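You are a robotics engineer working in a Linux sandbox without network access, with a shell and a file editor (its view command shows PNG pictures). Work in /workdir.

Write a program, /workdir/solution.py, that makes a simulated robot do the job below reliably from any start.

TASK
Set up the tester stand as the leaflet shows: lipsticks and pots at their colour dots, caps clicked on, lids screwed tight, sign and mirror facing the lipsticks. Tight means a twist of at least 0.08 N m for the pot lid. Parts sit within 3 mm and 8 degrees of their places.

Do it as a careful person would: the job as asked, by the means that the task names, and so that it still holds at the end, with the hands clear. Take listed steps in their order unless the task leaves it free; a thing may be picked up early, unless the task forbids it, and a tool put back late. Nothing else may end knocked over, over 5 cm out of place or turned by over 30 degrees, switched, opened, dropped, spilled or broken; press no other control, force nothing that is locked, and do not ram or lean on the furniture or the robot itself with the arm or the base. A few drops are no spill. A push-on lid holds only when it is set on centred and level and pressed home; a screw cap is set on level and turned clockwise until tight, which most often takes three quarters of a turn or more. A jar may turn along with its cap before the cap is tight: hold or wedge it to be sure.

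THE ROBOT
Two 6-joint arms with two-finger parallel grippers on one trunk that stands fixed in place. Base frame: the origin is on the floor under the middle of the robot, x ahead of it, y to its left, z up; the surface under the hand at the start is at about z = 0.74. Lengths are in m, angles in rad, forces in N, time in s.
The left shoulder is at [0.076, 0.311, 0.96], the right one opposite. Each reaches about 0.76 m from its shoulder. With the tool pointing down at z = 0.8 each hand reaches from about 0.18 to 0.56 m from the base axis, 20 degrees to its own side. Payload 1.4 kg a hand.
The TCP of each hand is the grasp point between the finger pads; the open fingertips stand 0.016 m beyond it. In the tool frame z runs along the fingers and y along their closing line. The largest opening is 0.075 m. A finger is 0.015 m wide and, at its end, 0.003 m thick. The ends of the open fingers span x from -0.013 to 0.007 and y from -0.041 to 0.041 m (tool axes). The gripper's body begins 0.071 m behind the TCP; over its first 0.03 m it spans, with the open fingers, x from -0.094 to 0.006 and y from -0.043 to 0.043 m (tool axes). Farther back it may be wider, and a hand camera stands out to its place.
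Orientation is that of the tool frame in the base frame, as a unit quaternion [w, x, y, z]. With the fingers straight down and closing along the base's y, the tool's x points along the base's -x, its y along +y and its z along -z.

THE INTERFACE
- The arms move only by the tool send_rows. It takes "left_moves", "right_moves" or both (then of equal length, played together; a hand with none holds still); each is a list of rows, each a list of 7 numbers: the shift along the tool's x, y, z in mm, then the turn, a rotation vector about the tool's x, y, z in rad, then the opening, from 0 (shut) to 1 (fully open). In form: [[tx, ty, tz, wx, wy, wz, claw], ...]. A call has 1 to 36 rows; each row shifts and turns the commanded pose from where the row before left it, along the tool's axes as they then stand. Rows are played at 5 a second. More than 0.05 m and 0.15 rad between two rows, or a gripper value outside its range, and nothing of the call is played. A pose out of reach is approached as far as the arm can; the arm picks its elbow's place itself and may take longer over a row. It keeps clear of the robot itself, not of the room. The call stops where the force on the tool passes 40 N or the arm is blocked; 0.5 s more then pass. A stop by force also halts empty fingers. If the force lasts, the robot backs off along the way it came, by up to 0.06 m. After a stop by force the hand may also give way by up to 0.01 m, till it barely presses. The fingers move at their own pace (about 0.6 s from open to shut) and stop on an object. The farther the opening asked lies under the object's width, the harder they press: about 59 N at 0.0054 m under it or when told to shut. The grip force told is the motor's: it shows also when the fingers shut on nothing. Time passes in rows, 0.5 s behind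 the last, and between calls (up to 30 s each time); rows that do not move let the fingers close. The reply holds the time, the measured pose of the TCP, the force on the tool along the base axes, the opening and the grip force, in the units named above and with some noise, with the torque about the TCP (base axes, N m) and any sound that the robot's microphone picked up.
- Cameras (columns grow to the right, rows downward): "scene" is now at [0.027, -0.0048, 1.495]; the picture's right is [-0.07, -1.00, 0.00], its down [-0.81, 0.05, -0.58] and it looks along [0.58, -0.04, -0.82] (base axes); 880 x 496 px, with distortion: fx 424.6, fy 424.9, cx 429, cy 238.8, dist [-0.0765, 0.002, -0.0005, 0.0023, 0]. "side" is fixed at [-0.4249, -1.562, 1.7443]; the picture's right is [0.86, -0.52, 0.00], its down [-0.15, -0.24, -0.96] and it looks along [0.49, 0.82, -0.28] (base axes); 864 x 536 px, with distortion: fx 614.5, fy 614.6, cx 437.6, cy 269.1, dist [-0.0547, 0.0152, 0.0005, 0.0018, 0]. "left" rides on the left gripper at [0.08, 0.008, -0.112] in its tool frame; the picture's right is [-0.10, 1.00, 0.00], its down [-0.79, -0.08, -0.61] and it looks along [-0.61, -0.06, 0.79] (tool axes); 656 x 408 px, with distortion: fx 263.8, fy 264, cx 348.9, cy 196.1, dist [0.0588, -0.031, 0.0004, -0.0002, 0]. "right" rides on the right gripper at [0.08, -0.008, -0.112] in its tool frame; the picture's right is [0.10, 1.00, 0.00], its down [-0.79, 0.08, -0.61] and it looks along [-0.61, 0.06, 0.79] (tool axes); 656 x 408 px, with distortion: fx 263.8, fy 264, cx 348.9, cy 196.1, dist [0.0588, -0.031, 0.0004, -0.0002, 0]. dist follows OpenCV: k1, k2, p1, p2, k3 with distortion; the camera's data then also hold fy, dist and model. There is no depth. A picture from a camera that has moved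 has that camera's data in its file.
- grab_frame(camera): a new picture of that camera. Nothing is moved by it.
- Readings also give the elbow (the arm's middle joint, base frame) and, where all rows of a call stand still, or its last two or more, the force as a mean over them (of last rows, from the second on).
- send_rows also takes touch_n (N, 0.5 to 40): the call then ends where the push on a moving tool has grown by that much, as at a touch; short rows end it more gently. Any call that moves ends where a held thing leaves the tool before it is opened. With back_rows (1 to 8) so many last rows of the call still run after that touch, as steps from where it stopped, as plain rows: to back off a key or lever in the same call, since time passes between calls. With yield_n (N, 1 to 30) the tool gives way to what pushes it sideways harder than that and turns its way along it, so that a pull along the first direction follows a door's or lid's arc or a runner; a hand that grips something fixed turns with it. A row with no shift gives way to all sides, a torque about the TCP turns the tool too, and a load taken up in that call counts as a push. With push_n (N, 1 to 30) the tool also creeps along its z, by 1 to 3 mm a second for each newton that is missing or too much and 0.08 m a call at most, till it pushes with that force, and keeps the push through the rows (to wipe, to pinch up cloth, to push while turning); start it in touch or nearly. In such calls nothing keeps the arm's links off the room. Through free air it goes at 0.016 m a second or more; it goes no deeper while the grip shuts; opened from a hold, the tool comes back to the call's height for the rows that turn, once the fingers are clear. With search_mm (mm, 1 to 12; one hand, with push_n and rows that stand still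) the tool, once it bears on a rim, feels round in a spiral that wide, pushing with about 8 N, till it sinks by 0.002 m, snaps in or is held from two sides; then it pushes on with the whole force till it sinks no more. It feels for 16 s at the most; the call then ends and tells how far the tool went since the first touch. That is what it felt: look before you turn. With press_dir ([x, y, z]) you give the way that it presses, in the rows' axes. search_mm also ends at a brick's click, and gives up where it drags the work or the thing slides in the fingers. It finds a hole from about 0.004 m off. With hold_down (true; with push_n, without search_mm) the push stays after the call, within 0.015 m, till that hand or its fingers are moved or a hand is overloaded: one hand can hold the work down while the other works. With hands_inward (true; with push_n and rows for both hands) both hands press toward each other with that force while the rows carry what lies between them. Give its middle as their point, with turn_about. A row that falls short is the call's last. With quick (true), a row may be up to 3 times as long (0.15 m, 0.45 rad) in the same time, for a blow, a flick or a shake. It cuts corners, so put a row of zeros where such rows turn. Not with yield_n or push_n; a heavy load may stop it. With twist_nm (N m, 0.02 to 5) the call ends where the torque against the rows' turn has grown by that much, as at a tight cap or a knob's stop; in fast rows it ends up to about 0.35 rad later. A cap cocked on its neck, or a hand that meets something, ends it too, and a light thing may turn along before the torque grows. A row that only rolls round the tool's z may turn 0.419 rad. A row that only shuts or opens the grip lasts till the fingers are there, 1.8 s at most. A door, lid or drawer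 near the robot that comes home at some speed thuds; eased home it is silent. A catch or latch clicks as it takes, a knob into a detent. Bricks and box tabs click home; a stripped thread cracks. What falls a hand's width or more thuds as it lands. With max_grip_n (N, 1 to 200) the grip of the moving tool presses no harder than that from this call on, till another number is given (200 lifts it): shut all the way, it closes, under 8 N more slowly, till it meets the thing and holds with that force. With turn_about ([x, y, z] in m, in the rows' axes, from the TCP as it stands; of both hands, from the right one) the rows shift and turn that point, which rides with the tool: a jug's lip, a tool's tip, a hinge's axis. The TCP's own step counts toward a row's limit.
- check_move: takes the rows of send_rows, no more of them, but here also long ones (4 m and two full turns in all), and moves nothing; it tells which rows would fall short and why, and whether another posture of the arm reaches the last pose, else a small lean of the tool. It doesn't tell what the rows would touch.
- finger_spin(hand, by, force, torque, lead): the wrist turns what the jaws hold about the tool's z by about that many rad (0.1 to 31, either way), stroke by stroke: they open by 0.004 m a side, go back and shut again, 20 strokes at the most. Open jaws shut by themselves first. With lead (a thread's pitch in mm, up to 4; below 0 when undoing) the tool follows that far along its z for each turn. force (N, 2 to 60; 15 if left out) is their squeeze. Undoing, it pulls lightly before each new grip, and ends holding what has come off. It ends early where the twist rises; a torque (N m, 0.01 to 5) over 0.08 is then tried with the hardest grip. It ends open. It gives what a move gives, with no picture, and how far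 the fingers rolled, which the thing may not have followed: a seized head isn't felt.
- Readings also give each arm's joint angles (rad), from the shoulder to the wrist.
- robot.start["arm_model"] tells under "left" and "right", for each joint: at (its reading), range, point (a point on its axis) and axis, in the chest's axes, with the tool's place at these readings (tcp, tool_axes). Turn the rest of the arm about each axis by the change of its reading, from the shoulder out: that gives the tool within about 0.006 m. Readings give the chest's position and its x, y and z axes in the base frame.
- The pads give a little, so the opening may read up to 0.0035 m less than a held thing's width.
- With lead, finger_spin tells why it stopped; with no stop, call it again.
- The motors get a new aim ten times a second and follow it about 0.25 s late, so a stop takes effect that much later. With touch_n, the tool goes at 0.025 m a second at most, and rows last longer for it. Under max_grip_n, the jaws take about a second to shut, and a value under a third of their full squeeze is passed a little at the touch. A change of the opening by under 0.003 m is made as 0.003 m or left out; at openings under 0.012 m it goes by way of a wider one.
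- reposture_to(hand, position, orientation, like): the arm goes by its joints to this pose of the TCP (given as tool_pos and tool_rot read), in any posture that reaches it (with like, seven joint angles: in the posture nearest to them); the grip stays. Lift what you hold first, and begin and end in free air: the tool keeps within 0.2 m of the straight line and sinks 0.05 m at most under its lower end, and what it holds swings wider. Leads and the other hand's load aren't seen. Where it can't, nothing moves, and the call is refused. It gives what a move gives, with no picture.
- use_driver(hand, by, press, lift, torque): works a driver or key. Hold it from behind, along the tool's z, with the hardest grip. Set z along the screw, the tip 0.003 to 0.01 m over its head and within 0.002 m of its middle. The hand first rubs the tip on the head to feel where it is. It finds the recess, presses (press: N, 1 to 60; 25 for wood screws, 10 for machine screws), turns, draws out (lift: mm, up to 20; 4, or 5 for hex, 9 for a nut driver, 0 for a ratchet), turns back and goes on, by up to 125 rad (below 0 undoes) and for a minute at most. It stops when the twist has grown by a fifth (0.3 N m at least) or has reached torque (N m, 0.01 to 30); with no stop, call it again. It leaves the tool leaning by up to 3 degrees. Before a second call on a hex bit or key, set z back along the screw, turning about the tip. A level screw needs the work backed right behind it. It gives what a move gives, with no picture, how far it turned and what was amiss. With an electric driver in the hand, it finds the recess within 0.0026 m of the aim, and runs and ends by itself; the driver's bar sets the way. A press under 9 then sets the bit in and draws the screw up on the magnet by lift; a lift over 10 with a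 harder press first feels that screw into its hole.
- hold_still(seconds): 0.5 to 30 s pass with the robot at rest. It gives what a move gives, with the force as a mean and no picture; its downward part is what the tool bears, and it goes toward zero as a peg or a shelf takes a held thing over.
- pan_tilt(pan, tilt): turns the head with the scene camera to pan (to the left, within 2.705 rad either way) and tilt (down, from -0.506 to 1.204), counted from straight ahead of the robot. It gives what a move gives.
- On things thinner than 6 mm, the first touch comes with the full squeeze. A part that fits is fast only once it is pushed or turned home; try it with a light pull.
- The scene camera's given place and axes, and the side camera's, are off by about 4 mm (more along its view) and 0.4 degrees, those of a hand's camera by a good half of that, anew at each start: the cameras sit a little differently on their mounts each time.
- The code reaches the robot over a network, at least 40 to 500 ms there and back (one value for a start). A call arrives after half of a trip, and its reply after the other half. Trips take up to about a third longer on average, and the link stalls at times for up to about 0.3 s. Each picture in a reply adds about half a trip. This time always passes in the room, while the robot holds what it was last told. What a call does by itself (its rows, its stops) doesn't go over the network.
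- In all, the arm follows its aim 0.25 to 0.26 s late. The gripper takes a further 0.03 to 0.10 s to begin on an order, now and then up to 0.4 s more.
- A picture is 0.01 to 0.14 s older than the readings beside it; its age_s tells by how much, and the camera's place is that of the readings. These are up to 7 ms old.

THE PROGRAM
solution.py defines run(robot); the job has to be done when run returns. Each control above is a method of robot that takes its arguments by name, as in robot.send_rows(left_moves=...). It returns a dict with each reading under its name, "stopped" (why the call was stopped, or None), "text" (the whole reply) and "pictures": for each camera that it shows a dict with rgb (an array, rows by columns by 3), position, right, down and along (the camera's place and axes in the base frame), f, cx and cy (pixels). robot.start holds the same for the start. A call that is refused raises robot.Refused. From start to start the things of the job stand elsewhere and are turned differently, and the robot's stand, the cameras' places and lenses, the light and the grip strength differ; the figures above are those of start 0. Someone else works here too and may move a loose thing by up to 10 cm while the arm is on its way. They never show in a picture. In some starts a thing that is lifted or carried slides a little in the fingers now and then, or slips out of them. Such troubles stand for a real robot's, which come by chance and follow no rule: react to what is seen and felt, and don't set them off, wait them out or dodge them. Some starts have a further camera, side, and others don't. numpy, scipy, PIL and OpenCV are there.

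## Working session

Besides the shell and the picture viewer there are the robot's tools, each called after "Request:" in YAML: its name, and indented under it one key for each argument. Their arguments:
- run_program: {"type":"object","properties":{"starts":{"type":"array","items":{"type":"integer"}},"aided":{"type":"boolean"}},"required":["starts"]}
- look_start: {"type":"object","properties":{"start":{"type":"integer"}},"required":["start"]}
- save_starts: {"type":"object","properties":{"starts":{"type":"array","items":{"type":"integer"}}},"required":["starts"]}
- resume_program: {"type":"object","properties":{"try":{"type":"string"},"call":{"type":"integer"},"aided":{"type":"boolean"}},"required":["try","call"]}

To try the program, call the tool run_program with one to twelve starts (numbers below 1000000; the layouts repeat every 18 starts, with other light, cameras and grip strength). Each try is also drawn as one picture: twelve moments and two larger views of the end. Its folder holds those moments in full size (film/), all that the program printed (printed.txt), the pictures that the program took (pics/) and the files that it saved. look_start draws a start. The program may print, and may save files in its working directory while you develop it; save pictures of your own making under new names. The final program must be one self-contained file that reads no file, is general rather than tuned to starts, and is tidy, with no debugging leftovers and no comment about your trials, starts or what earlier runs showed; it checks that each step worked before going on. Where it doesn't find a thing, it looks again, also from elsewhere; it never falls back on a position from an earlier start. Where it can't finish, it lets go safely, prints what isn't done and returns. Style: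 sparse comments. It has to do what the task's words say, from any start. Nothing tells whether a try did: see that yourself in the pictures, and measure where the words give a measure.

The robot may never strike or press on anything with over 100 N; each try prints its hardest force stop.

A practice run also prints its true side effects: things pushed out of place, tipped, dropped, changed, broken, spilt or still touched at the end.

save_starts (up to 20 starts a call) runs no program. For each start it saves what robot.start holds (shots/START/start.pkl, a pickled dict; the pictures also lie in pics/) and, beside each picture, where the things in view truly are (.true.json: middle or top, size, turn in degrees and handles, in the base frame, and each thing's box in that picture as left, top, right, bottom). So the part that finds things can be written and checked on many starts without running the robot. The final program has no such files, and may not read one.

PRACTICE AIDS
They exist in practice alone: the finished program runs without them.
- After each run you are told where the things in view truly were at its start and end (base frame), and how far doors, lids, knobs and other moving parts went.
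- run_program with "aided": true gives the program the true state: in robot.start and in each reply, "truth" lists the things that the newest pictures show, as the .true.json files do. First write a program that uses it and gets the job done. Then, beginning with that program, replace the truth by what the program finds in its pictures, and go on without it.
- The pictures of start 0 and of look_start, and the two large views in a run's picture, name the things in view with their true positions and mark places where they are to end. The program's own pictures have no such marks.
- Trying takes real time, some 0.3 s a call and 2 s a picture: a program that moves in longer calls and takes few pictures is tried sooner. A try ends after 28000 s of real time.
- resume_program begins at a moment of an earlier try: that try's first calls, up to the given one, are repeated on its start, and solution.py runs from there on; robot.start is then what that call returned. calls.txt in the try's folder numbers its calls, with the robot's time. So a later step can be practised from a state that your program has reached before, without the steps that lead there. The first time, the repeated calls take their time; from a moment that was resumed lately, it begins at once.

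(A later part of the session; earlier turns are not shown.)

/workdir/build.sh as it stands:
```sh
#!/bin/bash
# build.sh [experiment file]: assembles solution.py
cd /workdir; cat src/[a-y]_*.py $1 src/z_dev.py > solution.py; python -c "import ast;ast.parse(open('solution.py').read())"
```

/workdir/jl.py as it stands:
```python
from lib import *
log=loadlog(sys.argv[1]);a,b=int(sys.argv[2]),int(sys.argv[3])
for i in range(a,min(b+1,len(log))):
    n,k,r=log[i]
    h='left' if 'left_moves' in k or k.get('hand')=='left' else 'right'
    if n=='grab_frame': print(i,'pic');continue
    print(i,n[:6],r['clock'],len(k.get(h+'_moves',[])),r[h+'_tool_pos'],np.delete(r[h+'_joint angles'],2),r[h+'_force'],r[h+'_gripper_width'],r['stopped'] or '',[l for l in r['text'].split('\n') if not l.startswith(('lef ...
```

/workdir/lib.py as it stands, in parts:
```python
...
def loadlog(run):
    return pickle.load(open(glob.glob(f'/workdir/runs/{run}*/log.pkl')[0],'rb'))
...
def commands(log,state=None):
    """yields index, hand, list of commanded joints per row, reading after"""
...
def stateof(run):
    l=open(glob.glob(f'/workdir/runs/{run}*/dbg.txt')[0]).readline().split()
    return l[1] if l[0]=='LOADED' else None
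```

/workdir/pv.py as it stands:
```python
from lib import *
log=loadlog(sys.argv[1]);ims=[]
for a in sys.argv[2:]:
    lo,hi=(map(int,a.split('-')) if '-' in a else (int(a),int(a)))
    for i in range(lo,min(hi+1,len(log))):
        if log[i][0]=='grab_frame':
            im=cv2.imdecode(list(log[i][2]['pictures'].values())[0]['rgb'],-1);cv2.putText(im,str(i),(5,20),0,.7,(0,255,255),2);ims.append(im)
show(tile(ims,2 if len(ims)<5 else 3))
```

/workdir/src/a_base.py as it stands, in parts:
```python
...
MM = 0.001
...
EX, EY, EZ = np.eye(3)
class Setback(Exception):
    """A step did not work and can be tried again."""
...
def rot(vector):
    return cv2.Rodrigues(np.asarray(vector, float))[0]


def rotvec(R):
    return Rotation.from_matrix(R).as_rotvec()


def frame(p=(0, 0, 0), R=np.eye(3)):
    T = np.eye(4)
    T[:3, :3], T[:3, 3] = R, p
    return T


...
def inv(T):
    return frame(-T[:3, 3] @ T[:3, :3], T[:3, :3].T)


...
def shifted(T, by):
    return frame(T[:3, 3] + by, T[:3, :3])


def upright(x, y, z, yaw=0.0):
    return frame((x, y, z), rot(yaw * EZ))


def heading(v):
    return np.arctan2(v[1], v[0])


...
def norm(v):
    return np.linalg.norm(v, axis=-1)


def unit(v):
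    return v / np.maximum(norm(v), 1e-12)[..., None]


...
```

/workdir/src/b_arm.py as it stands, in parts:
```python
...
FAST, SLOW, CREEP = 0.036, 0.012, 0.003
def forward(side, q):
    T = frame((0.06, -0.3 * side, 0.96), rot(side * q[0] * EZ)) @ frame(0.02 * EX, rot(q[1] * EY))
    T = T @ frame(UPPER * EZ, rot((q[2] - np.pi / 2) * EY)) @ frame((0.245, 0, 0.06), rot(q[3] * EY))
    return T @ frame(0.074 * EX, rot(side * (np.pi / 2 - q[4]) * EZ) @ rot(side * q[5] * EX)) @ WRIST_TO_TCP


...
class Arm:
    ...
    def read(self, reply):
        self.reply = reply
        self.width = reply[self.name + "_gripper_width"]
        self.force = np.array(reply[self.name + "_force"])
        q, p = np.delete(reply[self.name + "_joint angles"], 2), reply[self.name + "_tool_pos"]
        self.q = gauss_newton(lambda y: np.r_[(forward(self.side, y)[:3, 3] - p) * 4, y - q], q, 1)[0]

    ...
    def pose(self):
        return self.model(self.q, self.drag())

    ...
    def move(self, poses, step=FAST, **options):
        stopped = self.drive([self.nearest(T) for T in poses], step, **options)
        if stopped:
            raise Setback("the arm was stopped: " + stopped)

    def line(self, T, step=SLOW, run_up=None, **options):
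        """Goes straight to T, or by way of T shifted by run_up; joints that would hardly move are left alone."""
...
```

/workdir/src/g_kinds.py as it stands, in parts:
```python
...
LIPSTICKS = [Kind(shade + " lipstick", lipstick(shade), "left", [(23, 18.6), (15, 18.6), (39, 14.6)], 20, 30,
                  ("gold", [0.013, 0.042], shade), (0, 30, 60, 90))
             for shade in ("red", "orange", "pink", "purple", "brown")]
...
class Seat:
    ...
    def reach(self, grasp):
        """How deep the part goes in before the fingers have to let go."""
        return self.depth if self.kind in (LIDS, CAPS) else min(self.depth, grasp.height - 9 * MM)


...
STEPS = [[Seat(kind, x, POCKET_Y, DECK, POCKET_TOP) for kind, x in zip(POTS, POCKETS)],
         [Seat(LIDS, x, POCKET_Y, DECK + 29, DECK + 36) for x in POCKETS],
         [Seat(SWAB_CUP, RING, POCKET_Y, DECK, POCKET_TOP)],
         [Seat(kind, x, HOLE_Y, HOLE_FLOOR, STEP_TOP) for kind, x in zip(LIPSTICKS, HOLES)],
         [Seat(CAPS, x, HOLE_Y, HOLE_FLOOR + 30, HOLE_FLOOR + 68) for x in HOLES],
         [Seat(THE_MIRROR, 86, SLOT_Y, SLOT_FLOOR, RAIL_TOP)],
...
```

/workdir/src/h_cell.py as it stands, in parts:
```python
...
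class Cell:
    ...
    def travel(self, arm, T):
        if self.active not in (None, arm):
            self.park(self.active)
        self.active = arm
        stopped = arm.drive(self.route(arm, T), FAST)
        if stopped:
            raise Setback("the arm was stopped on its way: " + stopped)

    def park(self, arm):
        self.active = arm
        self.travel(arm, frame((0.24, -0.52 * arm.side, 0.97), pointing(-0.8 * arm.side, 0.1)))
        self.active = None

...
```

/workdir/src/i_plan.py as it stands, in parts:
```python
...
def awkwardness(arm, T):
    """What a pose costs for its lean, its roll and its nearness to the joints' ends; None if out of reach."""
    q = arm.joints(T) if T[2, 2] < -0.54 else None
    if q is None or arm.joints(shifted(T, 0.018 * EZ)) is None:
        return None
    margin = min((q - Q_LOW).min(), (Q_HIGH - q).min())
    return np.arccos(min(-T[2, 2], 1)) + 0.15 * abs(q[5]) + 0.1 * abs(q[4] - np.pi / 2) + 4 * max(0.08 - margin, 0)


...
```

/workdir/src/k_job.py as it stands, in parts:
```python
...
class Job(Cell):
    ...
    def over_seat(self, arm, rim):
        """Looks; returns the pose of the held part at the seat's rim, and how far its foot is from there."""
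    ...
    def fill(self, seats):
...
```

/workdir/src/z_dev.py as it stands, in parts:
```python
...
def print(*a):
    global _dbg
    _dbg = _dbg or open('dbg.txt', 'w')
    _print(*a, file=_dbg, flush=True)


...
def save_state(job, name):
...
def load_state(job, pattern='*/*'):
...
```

```bash
cd /workdir; cut -c1-330 runs/017_start0/dbg.txt
```

```text
LOADED /workdir/runs/011_start0/ready.state 0.020986057814182613
===== red lipstick call 0 191.2
spot red lipstick 0.51 0.51 [1. 0. 0.]
take red lipstick 0.6 True lean 0.0 skew 0.0 0.033 0.023
sharpen 0.48 [ 0.3868 -1.5289  0.1556]
sharpen 0.41 [-0.6798  0.9278  0.4662]
miss [ -3.9   4.4 -10.6 -11.1 -21.9  -8.7]
miss [ 1.5  0.1 -3.   4.5  0.4 -9.7]
width 0.0176 34.7
hold 0.46 [-0.6  0.  -0.2  0.5  8.5 -0. ] foot [-0.3103  0.031  -0.257 ]
hold 0.4 [ 0.1 -0.   0.1 -0.6 -2.1  0. ] foot [ 0.0651 -0.0099  0.0752]
stand 0.89 [-0.2 -0.9 -0.3  0.8  2.  -3.5]
off [-2.  -1.5 10.5  0.2  2.2  2.2]
hold 0.47 [-1.4  0.   0.   0.2 -3.9 -0. ] foot [-1.5176  0.0047  0.0391]
stand 0.88 [ 0.4 -1.3 -0.9  0.5  1.8 -3.2]
off [-1.4 -2.4 -1.5  0.2  1.8  2.2]
STOPPED 17 stopped in row 3 (left hand): it sank and bears again, or is held from two sides; the commanded pose is now the measured one
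['clock: 233.3', "left joints allow a turn about the tool's z of: [2.269, -1.92]", 'the left tool went since the first touch: [0.0027, 0.0018, -0.0154]', 'stopped in row 3 (left hand): it sank and bears again, or is held from two sides; the commanded pose is now the measured one'] [-1.1, 0.1, 2.8]
hold 0.4 [ 0.  -0.1 -0.1 -0.4 -3.3  0. ] foot [-0.0651 -0.0403 -0.121 ]
stand 0.83 [-1.3  2.  -0.8  0.3  2.6  5.7]
off [  1.5  -1.5 -16.8 -13.7  -0.5  18.4]
hold 0.41 [-0.   0.   0.   0.1  0.4  0. ] foot [0.0138 0.0038 0.0188]
stand 0.84 [ 0.  -0.  -0.8  0.4  2.6  0.2]
off [  1.5  -1.5 -16.9 -13.5  -0.1  18.2]
stand 0.88 [ 0.2  0.3 -0.5 -0.3  2.1 -1.3]
seated 0.52 [  -0.3   -0.1   -0.3    1.1    5.5 1746.1]
===== orange lipstick call 24 238.2
spot orange lipstick 0.44 0.45 [1. 2. 0.]
take orange lipstick 0.72 True lean 0.0 skew 0.0 0.033 0.023
sharpen 0.46 [-1.0631  1.2026  0.0075]
sharpen 0.38 [ 0.3375 -0.1158  0.1874]
miss [-1.4  2.8 -3.  -7.  -3.8 -1.7]
miss [-1.5 -2.6  3.3  1.2 -0.9 -0.7]
width 0.0176 35.7
hold 0.31 [  0.3   0.    0.2   0.1 -14.    0. ] foot [-0.1926  0.0148  0.1968]
hold 0.29 [-1.9  0.  -0.6  0.2 26.5  0. ] foot [-0.9596  0.0298 -0.5989]
stand 0.9 [-0.8 -0.2 -0.3 -0.9  0.5  1.1]
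off [-1.9 -4.2 17.1 11.7  9.  -3. ]
hold 0.25 [ 0.1 -0.  -0.  -0.4 -4.   0. ] foot [-0.0158 -0.0083 -0.0169]
stand 0.84 [ 1.4 -0.8  0.  -0.3  0.2 -4. ]
off [-1.9 -2.2 -0.7 -6.4  3.2 -2.5]
STOPPED 40 stopped in row 3 (left hand): it sank and bears again, or is held from two sides; the commanded pose is now the measured one
['clock: 270.4', "left joints allow a turn about the tool's z of: [2.094, -2.094]", 'the left tool went since the first touch: [0.0014, 0.0025, -0.0159]', 'stopped in row 3 (left hand): it sank and bears again, or is held from two sides; the commanded pose is now the measured one'] [-0.7, -0.6, 1.9]
hold 0.17 [  1.8  -0.    0.7   0.2 -22.5   0. ] foot [ 0.9318 -0.02    0.6362]
stand 0.81 [-0.5 -0.1 -0.3 -0.6  0.6  1.2]
off [  0.5   0.2 -17.3 -23.8  -3.9   8.3]
hold 0.17 [ 0.  -0.  -0.  -0.   0.8 -0. ] foot [ 0.0391 -0.0041 -0.0139]
stand 0.81 [ 0.   0.  -0.3 -0.5  0.4  0. ]
off [  0.5   0.3 -17.2 -22.7  -3.8   8.3]
stand 0.89 [ 0.4  0.3  0.4 -0.5 -0.2 -0.7]
seated 0.29 [  -0.     0.4    0.4   -4.9   -3.3 2096.1]
===== pink lipstick call 47 275.3
spot pink lipstick 0.49 0.49 [3. 0. 0.]
take pink lipstick 0.53 True lean 0.0 skew 0.0 0.033 0.023
sharpen 0.49 [-0.7474 -0.3445 -0.1282]
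sharpen 0.47 [ 0.3741 -0.1752 -0.051 ]
miss [ 0.5  0.5 -0.1  1.5  4.5  6. ]
width 0.0178 34.9
hold 0.38 [ 1.5  0.  -0.1 -0.2 13.8  0. ] foot [ 1.9528  0.0186 -0.07  ]
hold 0.38 [ 0.   0.  -0.1  0.2 -2.5 -0. ] foot [-0.0475  0.003  -0.1303]
stand 0.8 [-0.2 -0.4 -0.2 -0.2 -1.3  0.8]
off [-1.7 -5.4 14.4 -8.  -2.6 -4. ]
hold 0.29 [ 0.2  0.  -0.   0.   1.  -0. ] foot [ 0.2402  0.0021 -0.012 ]
stand 0.76 [-0.2  0.  -0.4  0.   0.  -0.3]
off [-2.9 -3.3  0.1 -6.1  0.8  0.5]
STOPPED 62 stopped in row 3 (left hand): it sank and bears again, or is held from two sides; the commanded pose is now the measured one
['clock: 304.9', "left joints allow a turn about the tool's z of: [2.269, -1.92]", 'the left tool went since the first touch: [0.0047, 0.0016, -0.0137]', 'stopped in row 3 (left hand): it sank and bears again, or is held from two sides; the commanded pose is now the measured one'] [-0.1, -0.2, 1.7]
hold 0.3 [ -1.2  -0.1   0.3  -0.2 -16.8  -0. ] foot [-1.7286 -0.0489  0.2696]
stand 0.79 [-0.1 -0.2  0.1 -2.   0.   0.7]
off [  2.2  -0.3 -14.  -12.4 -14.7  21.8]
hold 0.26 [ 0.1 -0.  -0.  -0.   1.4  0. ] foot [ 0.1566 -0.0047 -0.0299]
stand 0.81 [-0.  -0.   0.1 -2.   0.2  0.4]
off [  2.1  -0.2 -14.  -12.  -13.4  21.4]
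stand 0.84 [ 0.2  0.2  0.1 -0.1 -1.  -1.6]
seated 0.42 [  -0.1    0.     0.7   -3.9    0.5 1045.6]
===== purple lipstick call 69 309.8
spot purple lipstick 0.52 0.53 [ 0. -1.  0.]
take purple lipstick 0.51 True lean 0.0 skew 0.0 0.033 0.023
sharpen 0.47 [0.93   0.1584 0.0416]
sharpen 0.48 [ 0.8665 -0.5205 -0.0073]
miss [-2.6  0.4 -0.6  1.  -3.4  0.4]
miss [-2.   0.6 -3.4  1.  -9.1 -0. ]
width 0.0176 34.9
hold 0.43 [  2.   -0.    0.2  -0.1 -11.7  -0. ] foot [ 1.6768 -0.0075  0.1925]
hold 0.34 [ -1.6  -0.1   0.2  -0.2 -31.3  -0. ] foot [-2.543  -0.0453  0.181 ]
stand 0.82 [-0.3  0.1 -0.5 -0.  -0.8  0.3]
off [ -2.7  -8.6  10.4  -7.1 -12.7 -11.4]
hold 0.37 [ 1.2  0.  -0.3  0.1 30.6 -0. ] foot [ 2.1759  0.0138 -0.1777]
stand 0.77 [-0.5 -0.1 -1.2 -0.8 -1.  -0.9]
off [-3.1 -2.2 -0.5  0.2 26.8  3.3]
['clock: 350.1', "left joints allow a turn about the tool's z of: [1.222, -1.92]", 'the left tool went since the first touch: [0.0004, -0.0007, 0.0003]'] [7.9, -8.1, 8.1]
hold 0.34 [ 1.3  0.  -0.   0.3  8.7  0. ] foot [ 1.5973  0.0166 -0.002 ]
stand 0.79 [ 0.1 -0.8  0.3 -1.8  1.3  0.2]
off [ -0.6   0.    1.3  66.3 -32.7  35.1]
hold 0.34 [-1.1 -0.   0.  -0.3 -6.9 -0. ] foot [-1.3143 -0.002   0.047 ]
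stand 0.81 [ 0.5  0.3 -0.7 -1.8  1.2  1.5]
off [ -0.3   0.   -0.5  65.7 -38.7  33.3]
stand 0.9 [ 0.1  1.  -0.1 -1.3 -0.9  0.6]
seated 0.29 [ -0.   -0.    0.5  -0.9   1.1 697. ]
===== brown lipstick call 93 356.2
spot brown lipstick 0.54 0.53 [2. 0. 0.]
take brown lipstick 0.73 True lean 0.0 skew 0.0 0.033 0.023
sharpen 0.45 [-1.047   0.9596  0.2556]
sharpen 0.43 [-0.3543  0.0332  0.385 ]
miss [ -2.4   0.   -3.6  -3.3 -13.9  -2.6]
miss [-0.3 -0.7  0.1 -3.5  6.9 -2.6]
width 0.0176 35.3
hold 0.32 [-0.4 -0.  -0.4 -0.1  9.6  0. ] foot [-0.1221 -0.0257 -0.3859]
hold 0.39 [-0.4  0.1  0.   0.4 -2.4 -0. ] foot [-0.4989  0.0433  0.0117]
stand 0.69 [ 0.8 -0.6 -0.3  1.3 -0.6  0.9]
off [ 0.8 -4.2  9.2 -7.4 -1.4 18.1]
hold 0.4 [ 0.4  0.  -0.2  0.   3.2 -0. ] foot [ 0.481   0.0111 -0.153 ]
stand 0.73 [-0.6  0.6 -0.6  0.9  0.   0.9]
off [  5.9   7.1   2.   25.6 -14.5   0.7]
['clock: 397.7', "left joints allow a turn about the tool's z of: [0.524, -0.873]", 'the left tool went since the first touch: [0.0004, -0.0011, 0.0006]'] [3.3, -8.1, 6.8]
hold 0.37 [ 0.2  0.  -0.  -0.1  7.8  0. ] foot [ 0.4408  0.0373 -0.0012]
stand 0.8 [ 1.1 -0.1  0.5  1.2 -0.3 -3.9]
off [  7.   13.4   1.  127.4  -3.6   1.2]
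hold 0.39 [-0.2 -0.   0.   0.1 -4.5 -0. ] foot [-0.3214 -0.0139  0.0451]
stand 0.78 [-0.2 -0.2 -0.4  1.5 -0.  -1.4]
off [  7.4  13.5   0.6 126.2  -6.1   1.5]
stand 0.71 [ 0.1  2.1 -0.2  0.9 -0.   5.1]
seated 0.09 [  -0.    -0.    -1.8   -1.6    1.1 -694.6]
STATE sticks call 117 404.1
cpu 8 calls 120
```

```bash
cd /workdir; python jl.py 017_start0 76 117 | cut -c1-210; python pv.py 017_start0 81-88 104-112
```

```text
76 pic
77 send_r 321.8 3 [0.5307, 0.2094, 0.7755] [ 0.197  1.237  0.691  1.199  1.587 -0.026] [-9.3, 2.3, 0.2] 0.0324  
78 send_r 323.2 1 [0.5308, 0.2097, 0.7759] [ 0.197  1.248  0.668  1.216  1.587 -0.026] [-10.0, 1.6, 1.4] 0.0176  
79 send_r 324.6 4 [0.5321, 0.2096, 0.7959] [ 0.197  1.243  0.6    1.288  1.587 -0.028] [-0.2, 0.4, -1.8] 0.0176  
80 pic
81 send_r 329.8 21 [0.28, -0.1152, 0.813] [ 1.084  1.176  0.668  1.304  1.571 -0.007] [-1.3, 2.2, 1.9] 0.0176  
82 pic
83 send_r 332.0 7 [0.2865, -0.1123, 0.8012] [ 1.07   1.206  0.658  1.295  1.574 -0.007] [-5.5, 9.2, 2.6] 0.0176  
84 pic
85 send_r 350.1 3 [0.2819, -0.1159, 0.8027] [1.101 1.129 0.798 1.19  1.642 0.051] [7.9, -8.1, 8.1] 0.0176  ['the left tool went since the first touch: [0.0004, -0.0007, 0.0003]']
86 repost 350.9 0 [0.2842, -0.1153, 0.8049] [1.098 1.121 0.805 1.185 1.648 0.049] [-3.5, 7.2, -0.3] 0.0176  
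87 pic
88 send_r 352.5 4 [0.2841, -0.1151, 0.8018] [1.098 1.122 0.813 1.175 1.648 0.049] [-0.2, 1.1, 7.8] 0.0176  
89 pic
90 send_r 353.6 1 [0.2841, -0.1149, 0.8025] [1.098 1.122 0.81  1.178 1.648 0.049] [-3.9, 7.1, 3.0] 0.0176  
91 send_r 354.4 1 [0.2843, -0.115, 0.8023] [1.098 1.122 0.812 1.178 1.648 0.049] [-0.7, 3.4, 1.0] 0.0276  
92 send_r 356.2 6 [0.2874, -0.1187, 0.85] [1.096 1.087 0.686 1.309 1.648 0.047] [0.3, 1.0, -1.7] 0.0276  
93 pic
94 send_r 360.7 17 [0.3654, 0.2011, 0.8364] [ 0.33   0.478  1.817  0.845  1.588 -0.052] [0.0, 0.5, 2.1] 0.075  
95 pic
96 send_r 363.0 7 [0.3669, 0.2001, 0.812] [ 0.33   0.529  1.848  0.761  1.585 -0.059] [-0.4, 0.1, 2.1] 0.0328  
97 send_r 364.4 4 [0.3671, 0.2032, 0.7878] [ 0.323  0.583  1.876  0.684  1.585 -0.073] [0.1, -0.5, 1.6] 0.0328  
98 pic
99 send_r 366.1 4 [0.3665, 0.2032, 0.7697] [ 0.323  0.616  1.909  0.607  1.585 -0.073] [-0.7, -0.8, 2.9] 0.0328  
100 pic
101 send_r 367.6 3 [0.3694, 0.2034, 0.7742] [ 0.321  0.595  1.92   0.595  1.588 -0.075] [2.5, -1.2, -1.3] 0.0328  
102 send_r 368.9 1 [0.3695, 0.2035, 0.7743] [ 0.323  0.593  1.92   0.595  1.59  -0.075] [3.3, -1.5, 0.1] 0.0176  
103 send_r 370.4 4 [0.3695, 0.2037, 0.7919] [ 0.321  0.552  1.906  0.651  1.59  -0.075] [-0.5, -1.0, -4.0] 0.0176  
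104 pic
105 send_r 377.6 31 [0.284, -0.166, 0.8173] [ 1.203  1.148  0.702  1.255  1.559 -1.431] [-1.5, 1.4, 1.5] 0.0176  
106 pic
107 send_r 379.6 6 [0.2916, -0.1751, 0.8103] [ 1.197  1.169  0.693  1.21   1.564 -1.449] [-2.6, 4.7, 1.6] 0.0176  
108 pic
109 send_r 397.7 3 [0.2881, -0.1797, 0.8099] [ 1.222  1.059  0.922  1.011  1.609 -1.435] [3.3, -8.1, 6.8] 0.0176  ['the left tool went since the first touch: [0.0004, -0.0011, 0.0006]']
110 repost 398.5 0 [0.2896, -0.1798, 0.8109] [ 1.22   1.056  0.927  1.004  1.614 -1.435] [0.4, -1.3, 1.2] 0.0176  
111 pic
112 send_r 400.2 4 [0.2893, -0.1795, 0.8094] [ 1.22   1.058  0.93   0.998  1.616 -1.435] [0.8, -2.6, 10.4] 0.0176  
113 pic
114 send_r 401.2 1 [0.2902, -0.1795, 0.81] [ 1.22   1.056  0.929  1.     1.616 -1.435] [-1.5, 3.6, 5.1] 0.0176  
115 send_r 402.2 1 [0.2903, -0.1794, 0.8099] [ 1.22   1.056  0.929  1.     1.616 -1.435] [-1.5, 2.9, 1.8] 0.0276  
116 send_r 404.1 6 [0.2912, -0.1777, 0.8485] [ 1.216  1.019  0.846  1.117  1.616 -1.438] [1.3, -2.1, -2.2] 0.0276  
117 pic
```

View /workdir/v/a.png

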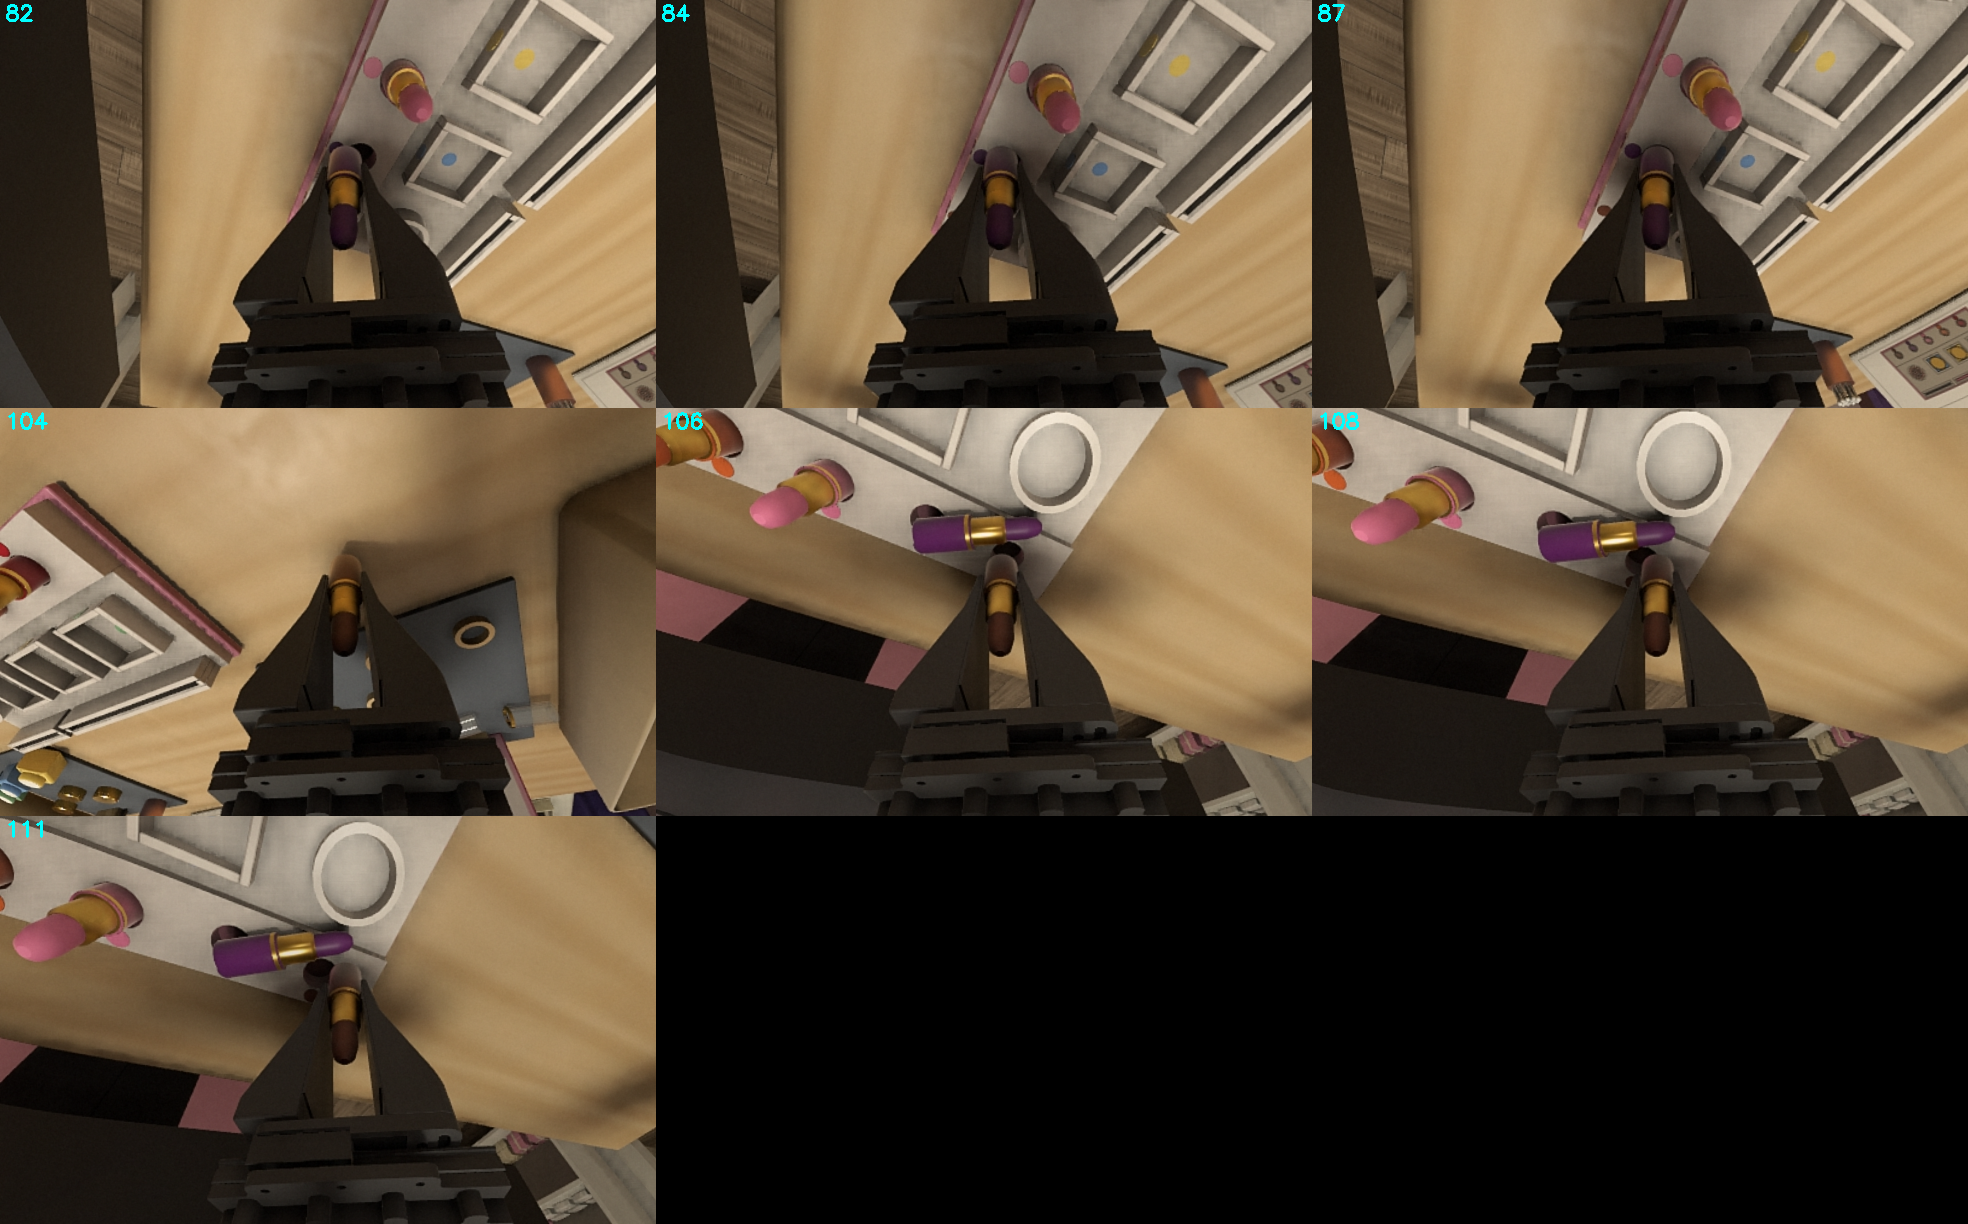

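```bash
cd /workdir; cat > t.py <<'E'
from lib import *
run=sys.argv[1];log=loadlog(run)
for i,h,qs,q0,q1,r in commands(log,stateof(run)):
    if int(sys.argv[2])<=i<=int(sys.argv[3]): print(i,h[0],len(qs)-1,'q',q1.round(2),'move',((q1-q0)*1e3).round(0),'lag',((qs[-1]-q1)*1e3).round(0),r[h+'_force'])
E
cp t.py lg.py; python lg.py 017_start0 0 16;python lg.py 017_start0 24 40; python lg.py 017_start0 70 84
```

```text
1 r 31 q [-0.82  0.15  1.71  1.25  1.58 -0.01] move [-1562.    31.  -338.   628.   234.  1144.] lag [-12.  16. -23.  14.  10.   7.] [-2.3, 2.9, -2.6]
2 l 21 q [ 0.34  1.11  0.63  1.32  1.58 -0.57] move [ 1212.   975. -1071.   129.   -26.  -455.] lag [  7.  40. -42.  22.  -8. -18.] [-9.5, 3.8, -1.2]
4 l 8 q [ 0.34  1.16  0.65  1.28  1.58 -0.58] move [  2.  50.  19. -31.   2.  -9.] lag [  5.  28.   5. -19. -11. -10.] [-3.2, 1.3, 1.1]
5 l 4 q [ 0.34  1.22  0.6   1.28  1.58 -0.58] move [ -0.  57. -45.  -5.  -2.   2.] lag [  5.  48. -50.  24.  -8. -12.] [-9.9, 3.5, -0.1]
7 l 5 q [ 0.35  1.26  0.67  1.21  1.59 -0.58] move [  6.  41.  68. -66.   7.  -0.] lag [  4.  31. -20.  -9.  11. -12.] [-5.4, 2.3, 1.9]
9 l 4 q [ 0.34  1.26  0.64  1.22  1.59 -0.58] move [ -7.  -5. -29.   5.   2.  -2.] lag [ -6. -26. -36.  21.   9. -10.] [1.7, -0.5, -2.3]
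10 l 1 q [ 0.34  1.25  0.64  1.22  1.59 -0.58] move [-1. -7. -0.  2.  2.  0.] lag [ -5. -19. -35.  19.   7. -10.] [-2.8, -0.5, -0.2]
11 l 3 q [ 0.34  1.24  0.6   1.26  1.59 -0.58] move [ -0. -14. -35.  45.   0.  -0.] lag [ -5. -20. -54.  37.   7. -10.] [1.1, -1.2, -2.3]
13 l 19 q [0.85 0.58 1.75 0.77 1.58 0.12] move [ 509. -653. 1148. -497.  -12.  705.] lag [ -0.  21.   7.  -9. -12.  13.] [0.4, 1.3, 0.6]
15 l 6 q [0.85 0.61 1.77 0.73 1.58 0.12] move [  2.  25.  16. -38.  -0.   0.] lag [ -2.  34.  13. -28. -12.  13.] [1.3, -0.2, 8.0]
25 l 19 q [ 0.17  0.24  2.14  0.75  1.59 -1.26] move [ -668.  -326.   411.   -54.    15. -1379.] lag [  3.  19.  15. -19.  15.  -5.] [-1.0, 0.9, 1.9]
27 l 6 q [ 0.16  0.3   2.19  0.64  1.59 -1.27] move [  -3.   65.   50. -112.    1.  -16.] lag [  0.  15.   9. -13.  13.   5.] [-1.2, -0.5, 2.2]
28 l 4 q [ 0.16  0.37  2.22  0.55  1.59 -1.28] move [ -3.  71.  27. -91.   0. -10.] lag [-10.  12.  19. -25.  13. -20.] [0.4, -0.1, 2.2]
30 l 4 q [ 0.15  0.41  2.26  0.46  1.59 -1.29] move [ -9.  43.  39. -87.   2. -11.] lag [ -7.  17.  11. -21.  11. -16.] [0.1, -0.7, 2.5]
32 l 3 q [ 0.15  0.4   2.24  0.48  1.59 -1.3 ] move [ -5. -13. -21.  24.  -0.  -5.] lag [ -3. -20. -15.   8.  11. -11.] [-1.0, -0.8, -3.3]
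33 l 1 q [ 0.14  0.4   2.23  0.49  1.59 -1.3 ] move [-0.  0. -5.  2.  0. -3.] lag [ -2. -20. -10.   6.  11.  -8.] [0.0, -1.3, -0.3]
34 l 4 q [ 0.14  0.34  2.22  0.56  1.59 -1.3 ] move [ -2. -59. -17.  75.  -0.  -2.] lag [ -1. -20. -22.  23.  11.  -6.] [-1.0, -1.0, -3.2]
36 l 21 q [0.94 0.71 1.49 0.91 1.57 0.03] move [ 799.  366. -724.  351.  -21. 1335.] lag [  3.  27.   9. -14.  -7.  18.] [0.5, 0.9, 2.0]
38 l 8 q [0.95 0.72 1.55 0.83 1.58 0.03] move [  5.   7.  61. -84.   7.   2.] lag [  4.  19.  30. -36.  15.  16.] [4.0, -3.4, 6.3]
40 l 3 q [0.94 0.74 1.57 0.78 1.58 0.04] move [-10.  28.  22. -45.   2.   5.] lag [14. -9.  9.  9. 13. 11.] [-0.7, -0.6, 1.9]
70 l 18 q [ 0.19  1.14  0.61  1.33  1.59 -0.02] move [-804.  295. -616.  309.   18. -129.] lag [  5.  24.  -8. -13.  10.   8.] [-9.3, 1.9, -0.4]
72 l 8 q [ 0.2   1.21  0.56  1.34  1.59 -0.02] move [  4.  66. -48.   5.  -5.   0.] lag [  3.  27. -11.  -6. -14.  10.] [-8.7, 2.3, 0.0]
73 l 5 q [ 0.2   1.19  0.7   1.23  1.59 -0.02] move [   0.  -19.  138. -110.   -0.   -7.] lag [  3. -22. -22.   4. -13. -18.] [10.5, -2.0, -0.2]
75 l 4 q [ 0.2   1.22  0.72  1.19  1.59 -0.03] move [  0.  28.  22. -42.  -0.  -2.] lag [  3.  38. -13.  -5. -13. -16.] [-5.7, 0.7, 2.1]
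77 l 3 q [ 0.2   1.24  0.69  1.2   1.59 -0.03] move [  0.  19. -26.  14.  -0.   0.] lag [  3.  32. -23.  18. -13. -16.] [-9.3, 2.3, 0.2]
78 l 1 q [ 0.2   1.25  0.67  1.22  1.59 -0.03] move [ -0.  11. -23.  17.   0.  -0.] lag [  3.  21.  -0.   1. -13. -16.] [-10.0, 1.6, 1.4]
79 l 4 q [ 0.2   1.24  0.6   1.29  1.59 -0.03] move [ -0.  -6. -68.  72.   0.  -2.] lag [  3. -44.   0.   6. -14. -14.] [-0.2, 0.4, -1.8]
81 l 21 q [ 1.08  1.18  0.67  1.3   1.57 -0.01] move [887. -67.  68.  17. -16.  21.] lag [ -6.  23.   6. -15.  -7.  14.] [-1.3, 2.2, 1.9]
83 l 7 q [ 1.07  1.21  0.66  1.29  1.57 -0.01] move [-14.  30. -11. -10.   3.  -0.] lag [-12.  46. -27.  -2.  16.  14.] [-5.5, 9.2, 2.6]
```

```bash
cd /workdir; python - <<'E'
def sub(f,a,b):
    s=open(f).read(); assert a in s,(f,a); open(f,'w').write(s.replace(a,b))
sub('src/i_plan.py','''    return np.arccos(min(-T[2, 2], 1)) + 0.15 * abs(q[5]) + 0.1 * abs(q[4] - np.pi / 2) + 4 * max(0.08 - margin, 0)''',
'''    return (np.arccos(min(-T[2, 2], 1)) + 0.15 * abs(q[5]) + 0.1 * abs(q[4] - np.pi / 2) + 4 * max(0.08 - margin, 0)
            + max(1.05 - q[2], 0))''')
E
cat > exp/e9.py <<'E'
def insert(self, arm, seat, goal, grasp):
    rim = seat.T @ upright(0, 0, seat.depth, heading((inv(self.table.stand) @ goal)[:3, 0]))
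    goal = self.table.stand @ rim
    rng=np.random.default_rng(len(self.robot.log))
    def at(s,z,tilt,u,e=0): return frame(goal[:3,3]+(s*u+z*EZ+e)*MM, rot(np.cross(EZ,u)*tilt)@goal[:3,:3]) @ inv(arm.hold)
    rad=unit((np.array([0.06,-0.3*arm.side,0])-goal[:3,3])*(1,1,0))
    self.travel(arm, at(-6,14,0.12,rad))
    goal, off = self.over_seat(arm, rim)
    for trial in range(7):
        u=rad if trial<4 or trial==6 else rot(EZ*np.pi/2)@rad
        e=np.r_[rng.normal(0,1,2),0]*(trial<6)
        arm.move([at(-9,10,0.12,u,e)],SLOW)
        arm.move([at(-2.5,1,0.12,u,e),at(3,-6,0.12,u,e)],0.004)
        goal, off = self.over_seat(arm, rim)
        o=goal[:3,:3]@off*1e3
        print('TRIAL',trial,'e',np.array([e@u,e@np.cross(EZ,u)]).round(1),'off',np.array([o@u,o@np.cross(EZ,u),o[2]]).round(1),arm.force, arm.q[2].round(2))
        if trial<6 or off[2]>-.002:
            arm.line(shifted(arm.pose(),(0.008-off[2])*EZ))
    if off[2]>-.002: raise Setback('no')
    arm.move([at(0,-seat.reach(grasp)/MM,0,u)],0.004)
    self.over_seat(arm, rim)
Job.insert=insert
def run(robot):
    job = Job(robot)
    load_state(job)
    for k in LIPSTICKS: k.squeeze=40
    job.fill(STEPS[3])
    save_state(job,'sticks')
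    job.park(job.active)
E
./build.sh exp/e9.py
```

```text
(no output)
```

Request:
resume_program:
  try: "011_start0"
  call: 93

```text
start 0: the program ran to its end; ended at 254 s after 42 calls; force stops 0; side effects: tester lip red is still touched; picture: runs/018_start0/film.png
truly, at the start (base frame, m): tester stand middle [0.519, -0.083, 0.76], turned -86.0 degrees; tester lipstick middle [0.53, 0.165, 0.78], turned -90.0 degrees; tester lipstick middle [0.346, 0.301, 0.774], turned 80.0 degrees; tester lipstick middle [0.47, 0.115, 0.78], turned -90.0 degrees; tester lipstick middle [0.53, 0.215, 0.78], turned -90.0 degrees; tester lipstick middle [0.369, 0.204, 0.774], turned 170.0 degrees; cream pot middle [0.491, -0.428, 0.764], turned 50.0 degrees; cream pot middle [0.461, -0.271, 0.764], turned 135.0 degrees; cream pot middle [0.475, -0.37, 0.764], turned -90.0 degrees; swab cup middle [0.65, -0.292, 0.78], turned -179.0 degrees; tester sign middle [0.655, 0.19, 0.796], turned -90.0 degrees; tester mirror middle [0.655, -0.415, 0.796], turned -90.0 degrees; lipstick cap middle [0.602, 0.295, 0.756], turned 79.0 degrees; lipstick cap middle [0.6, 0.223, 0.756], turned 100.0 degrees; lipstick cap middle [0.568, 0.17, 0.756], turned -78.0 degrees; lipstick cap middle [0.576, 0.113, 0.756], turned -125.0 degrees
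truly, at the end (base frame, m): tester stand middle [0.339, -0.055, 0.76], turned -89.0 degrees; tester lipstick middle [0.288, 0.045, 0.804], turned -119.0 degrees; tester lipstick middle [0.346, 0.301, 0.774], turned 80.0 degrees; tester lipstick middle [0.47, 0.115, 0.78], turned -90.0 degrees; tester lipstick middle [0.53, 0.215, 0.78], turned -90.0 degrees; tester lipstick middle [0.369, 0.204, 0.774], turned 170.0 degrees; cream pot middle [0.491, -0.428, 0.764], turned 50.0 degrees; cream pot middle [0.461, -0.271, 0.764], turned 135.0 degrees; cream pot middle [0.475, -0.37, 0.764], turned -90.0 degrees; swab cup middle [0.65, -0.292, 0.78], turned -179.0 degrees; tester sign middle [0.655, 0.19, 0.796], turned -90.0 degrees; tester mirror middle [0.655, -0.415, 0.796], turned -90.0 degrees; lipstick cap middle [0.602, 0.295, 0.756], turned 95.0 degrees; lipstick cap middle [0.6, 0.223, 0.756], turned -176.0 degrees; lipstick cap middle [0.568, 0.17, 0.756], turned -159.0 degrees; lipstick cap middle [0.576, 0.113, 0.756], turned 158.0 degrees
Traceback (most recent call last):
  File "solution.py", line 1785, in run
    _run(rec)
    ~~~~^^^^^
  File "solution.py", line 1740, in run
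    job.fill(STEPS[3])
    ~~~~~~~~^^^^^^^^^^
  File "solution.py", line 1707, in fill
    self.place(part, seat, plan)
    ~~~~~~~~~~^^^^^^^^^^^^^^^^^^
  File "solution.py", line 1687, in place
    self.insert(arm, seat, goal, grasp)
    ~~~~~~~~~~~^^^^^^^^^^^^^^^^^^^^^^^^
  File "solution.py", line 1732, in insert
    if off[2]>-.002: raise Setback('no')
                     ^^^^^^^^^^^^^^^^^^^
<run_path>.Setback: no
```

```bash
cd /workdir; grep -E "TRIAL|=====|take|miss|seated|Error|Setback|STOP" runs/018_start0/dbg.txt
```

```text
===== red lipstick call 0 191.2
take red lipstick 0.89 True lean 10.0 skew 0.0 0.033 0.023
miss [-1.4  0.8 -1.7 -0.8 -6.1  3.6]
miss [ 1.4  0.4 -1.7 -1.6  4.8  6.3]
TRIAL 0 e [-3.5  0.7] off [-5.7  1.6  0.9] [ 1.3 -0.9 11.9] 2.13
TRIAL 1 e [-0.6 -0.8] off [ 0.6  0.2 -7.3] [ 1.1 -1.4  2.3] 2.16
TRIAL 2 e [-0.6 -1.2] off [ 0.5  0.2 -6.2] [ 0.  -0.6  2.5] 2.17
TRIAL 3 e [-1.2 -1.4] off [ 0.3 -0.1 -7. ] [-0.2 -0.7  3. ] 2.17
TRIAL 4 e [ 0.  -0.8] off [-4.1 -4.8  1.4] [0.4 1.2 7.1] 1.99
TRIAL 5 e [-0.1  0.6] off [-2.  -0.4 -0.2] [-0.3  2.6  9.1] 1.97
TRIAL 6 e [0. 0.] off [-4.   0.8  0.4] [ 0.7  0.7 15.1] 2.14
    if off[2]>-.002: raise Setback('no')
<run_path>.Setback: no
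```

```bash
cd /workdir; cat > t.py <<'E'
from lib import *
def jac(side,q):
    T=forward(side,q)
    return np.stack([np.r_[(forward(side,q+1e-6*e)-T)[:3,3],rotvec(forward(side,q+1e-6*e)[:3,:3]@T[:3,:3].T)]/1e-6 for e in np.eye(6)],1)
for run in ['018_start0','017_start0','011_start1','011_start6','012_start0']:
  log=loadlog(run)
  for hh in ('left','right'):
    D=[];Tq=[]
    for i,h,qs,q0,q1,r in commands(log,stateof(run)):
        if h!=hh or r['stopped'] or q1[2]<0.8 or 'push_n' in log[i][1]: continue
        J=jac(-1 if h=='left' else 1,q1);Tq.append(-J.T@np.r_[r[h+'_force'],r[h+'_wrist_torque']]);D.append(qs[-1]-q1)
    D=np.array(D);Tq=np.array(Tq)
    if len(D)<10: continue
    fit=[np.polyfit(D[:,j],Tq[:,j],1) for j in range(6)]
    print(run,hh,len(D),'K',np.array([f[0] for f in fit]).round(1),'off',np.array([f[1] for f in fit]).round(2),'res',np.array([np.std(np.polyval(fit[j],D[:,j])-Tq[:,j]) for j in range(6)]).round(2))
q=np.array([.85,.5,2.1,.6,1.57,0]);J=jac(-1,q)[:3]
E
python t.py
```

```text
018_start0 left 29 K [ 21.   34.6  63.3 -12.2   3.3   5.1] off [ 0.02  0.14  0.72 -0.03 -0.01 -0.  ] res [0.21 1.16 0.61 0.62 0.13 0.05]
017_start0 left 44 K [32.2 40.4 43.8 -0.1  8.   5. ] off [ 0.03  0.26  0.06 -0.05  0.   -0.  ] res [0.21 0.9  0.77 0.57 0.13 0.05]
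011_start1 left 12 K [ 23.  -20.8  81.  -16.1   1.7   3.2] off [ 0.06 -0.09 -0.04 -0.29  0.03 -0.04] res [0.24 0.47 0.83 1.48 0.12 0.11]
011_start1 right 24 K [ 24.4   9.4  81.6 -13.5   6.    2. ] off [-0.01 -0.49 -0.1  -0.15  0.02 -0.  ] res [0.31 1.38 0.83 1.08 0.14 0.13]
011_start6 left 14 K [ 30.5 -26.8  81.7 -21.5  -1.1   6.8] off [ 0.1  -0.18  0.33 -0.27  0.03 -0.05] res [0.29 0.59 0.88 1.41 0.14 0.12]
011_start6 right 25 K [ 27.2  11.8  75.3 -16.6   6.4   4.7] off [-0.04 -0.17  0.03 -0.1   0.07 -0.03] res [0.34 1.26 0.81 0.98 0.09 0.14]
012_start0 right 47 K [ 28.5  16.9  53.1 -18.1   2.1   3.1] off [ 0.05  0.15 -0.66 -0.39 -0.01 -0.  ] res [0.26 0.98 0.89 0.79 0.12 0.1 ]
```

```bash
cd /workdir; cat > t.py <<'E'
from lib import *
def jac(side,q):
    T=forward(side,q)
    return np.stack([np.r_[(forward(side,q+1e-6*e)-T)[:3,3],rotvec(forward(side,q+1e-6*e)[:3,:3]@T[:3,:3].T)]/1e-6 for e in np.eye(6)],1)
for run in ['018_start0','017_start0','012_start0','013_start0','016_start0']:
  log=loadlog(run)
  for hh in ('left','right'):
    D=[];W=[];Js=[]
    for i,h,qs,q0,q1,r in commands(log,stateof(run)):
        if h!=hh or r['stopped'] or q1[2]<0.9 or 'push_n' in log[i][1] or norm(q1-q0)>.3: continue
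        Js.append(jac(-1 if h=='left' else 1,q1));W.append(np.r_[r[h+'_force'],r[h+'_wrist_torque']]);D.append(qs[-1]-q1)
    D=np.array(D);W=np.array(W)
    if len(D)<10: continue
    for name,f in [('full',lambda J:np.linalg.inv(J.T)),('pos',lambda J:np.vstack([np.linalg.pinv(J[:3].T),np.zeros((3,6))]))]+[('damp%g'%l,lambda J,l=l:np.linalg.solve(J@J.T+l*np.eye(6),J)) for l in (1e-3,1e-2)]:
        A=np.vstack([np.c_[-f(J)[:3]*d,np.eye(3)] for J,d in zip(Js,D)]);x=np.linalg.lstsq(A,W[:,:3].ravel(),rcond=None)[0]
        print(run,hh,len(D),name,x.round(1),(A@x-W[:,:3].ravel()).std().round(2),W[:,:3].std().round(2))
    A=np.vstack([np.c_[-np.linalg.inv(J.T)[3:]*d,np.eye(3)] for J,d in zip(Js,D)]);x=np.linalg.lstsq(A,W[:,3:].ravel(),rcond=None)[0];print('   torque',x.round(1),(A@x-W[:,3:].ravel()).std().round(3),W[:,3:].std().round(3))
E
python t.py
```

```text
018_start0 left 26 full [ -3.8  35.6  21.5  24.3 -21.9  13.    0.9  -0.9   1.1] 1.32 3.27
018_start0 left 26 pos [-29.6  45.   89.8  32.6  22.1 220.7   1.3  -1.4   0.3] 1.67 3.27
018_start0 left 26 damp0.001 [ -4.9  37.5  23.8  24.1 -21.1  13.2   0.9  -0.9   1.1] 1.28 3.27
018_start0 left 26 damp0.01 [ -7.7  48.6  37.3  25.8 -20.8  15.    1.1  -1.1   1.1] 1.24 3.27
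   torque [-9.2  0.2  0.6  1.5  3.   4.2  0.   0.  -0. ] 0.031 0.067
017_start0 left 33 full [ 27.4  23.6   4.2  32.2 -17.5   9.   -0.1   0.3   0.3] 1.31 2.37
017_start0 left 33 pos [28.1 38.6 87.6 25.8 22.4 -7.7  0.2  0.   0.7] 1.4 2.37
017_start0 left 33 damp0.001 [ 26.9  25.4   7.4  31.8 -11.8   9.5  -0.1   0.3   0.4] 1.29 2.37
017_start0 left 33 damp0.01 [25.2 35.7 25.4 30.6 32.5 13.  -0.1  0.2  0.4] 1.22 2.37
   torque [ 0.3 -0.5 -2.5  3.5  4.2  3.7 -0.   0.  -0. ] 0.033 0.058
012_start0 right 39 full [35.5 20.2  4.6 30.8 96.2 17.6 -1.4 -1.  -0.3] 1.38 2.44
012_start0 right 39 pos [42.3 38.6 62.1 -0.3 12.6  2.3 -1.3 -1.   0.6] 1.82 2.44
012_start0 right 39 damp0.001 [35.5 22.6  7.  32.  96.8 18.7 -1.5 -1.  -0.4] 1.39 2.44
012_start0 right 39 damp0.01 [ 37.4  36.3  28.9  30.1 102.8  23.6  -1.7  -1.   -0.4] 1.49 2.44
   torque [ 2.9 -0.6 -0.7  2.4  2.7  3.1 -0.  -0.   0. ] 0.033 0.056
013_start0 left 28 full [  37.5   11.7   -2.5   -5.3 -819.7    3.3    1.9   -0.6    2. ] 0.47 0.93
013_start0 left 28 pos [ 46.5   5.9 -13.8 -20.1  83.7   8.2   1.    1.1   2.1] 0.48 0.93
013_start0 left 28 damp0.001 [  37.7   12.1   -2.4   -6.  -836.6    3.4    1.8   -0.6    2. ] 0.47 0.93
013_start0 left 28 damp0.01 [  38.9   13.9   -2.2  -11.5 -966.7    4.2    1.5   -0.5    2. ] 0.48 0.93
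   torque [ 7.2 -0.9  1.4 -1.6 -0.9 -0.1  0.   0.1 -0.1] 0.019 0.065
013_start0 right 28 full [ 52.4  19.3  -4.6  11.  -50.5 -36.9   1.5   0.7   1.1] 0.44 0.91
013_start0 right 28 pos [  55.7   10.4   25.8   19.1   26.2 -312.9    0.8   -0.2    0.8] 0.51 0.91
013_start0 right 28 damp0.001 [ 52.9  20.7  -4.8  11.6 -48.9 -37.3   1.5   0.7   1.1] 0.44 0.91
013_start0 right 28 damp0.01 [ 57.7  27.5  -4.3  14.5 -32.8 -40.9   1.3   0.5   0.8] 0.45 0.91
   torque [-0.9  0.7 -0.4  1.6  1.6 -2.2  0.   0.   0.1] 0.021 0.038
016_start0 left 12 full [ 10.6  41.8  -0.4  32.3 186.1   3.1  -0.4   0.   -0.2] 0.85 3.71
016_start0 left 12 pos [ -8.1 -35.3  80.9 -94.3 -60.1 -85.5   0.9  -0.9  -0.4] 0.87 3.71
016_start0 left 12 damp0.001 [ 12.4  45.8  -2.1  37.9 174.4   3.1  -0.4   0.1  -0.1] 0.82 3.71
016_start0 left 12 damp0.01 [ 17.7  69.4  -2.6  71.3 161.5   4.2  -0.3   0.1   0.1] 0.77 3.71
   torque [-1.9  0.7  1.1  0.3  1.3  4.3  0.   0.   0. ] 0.016 0.062
```

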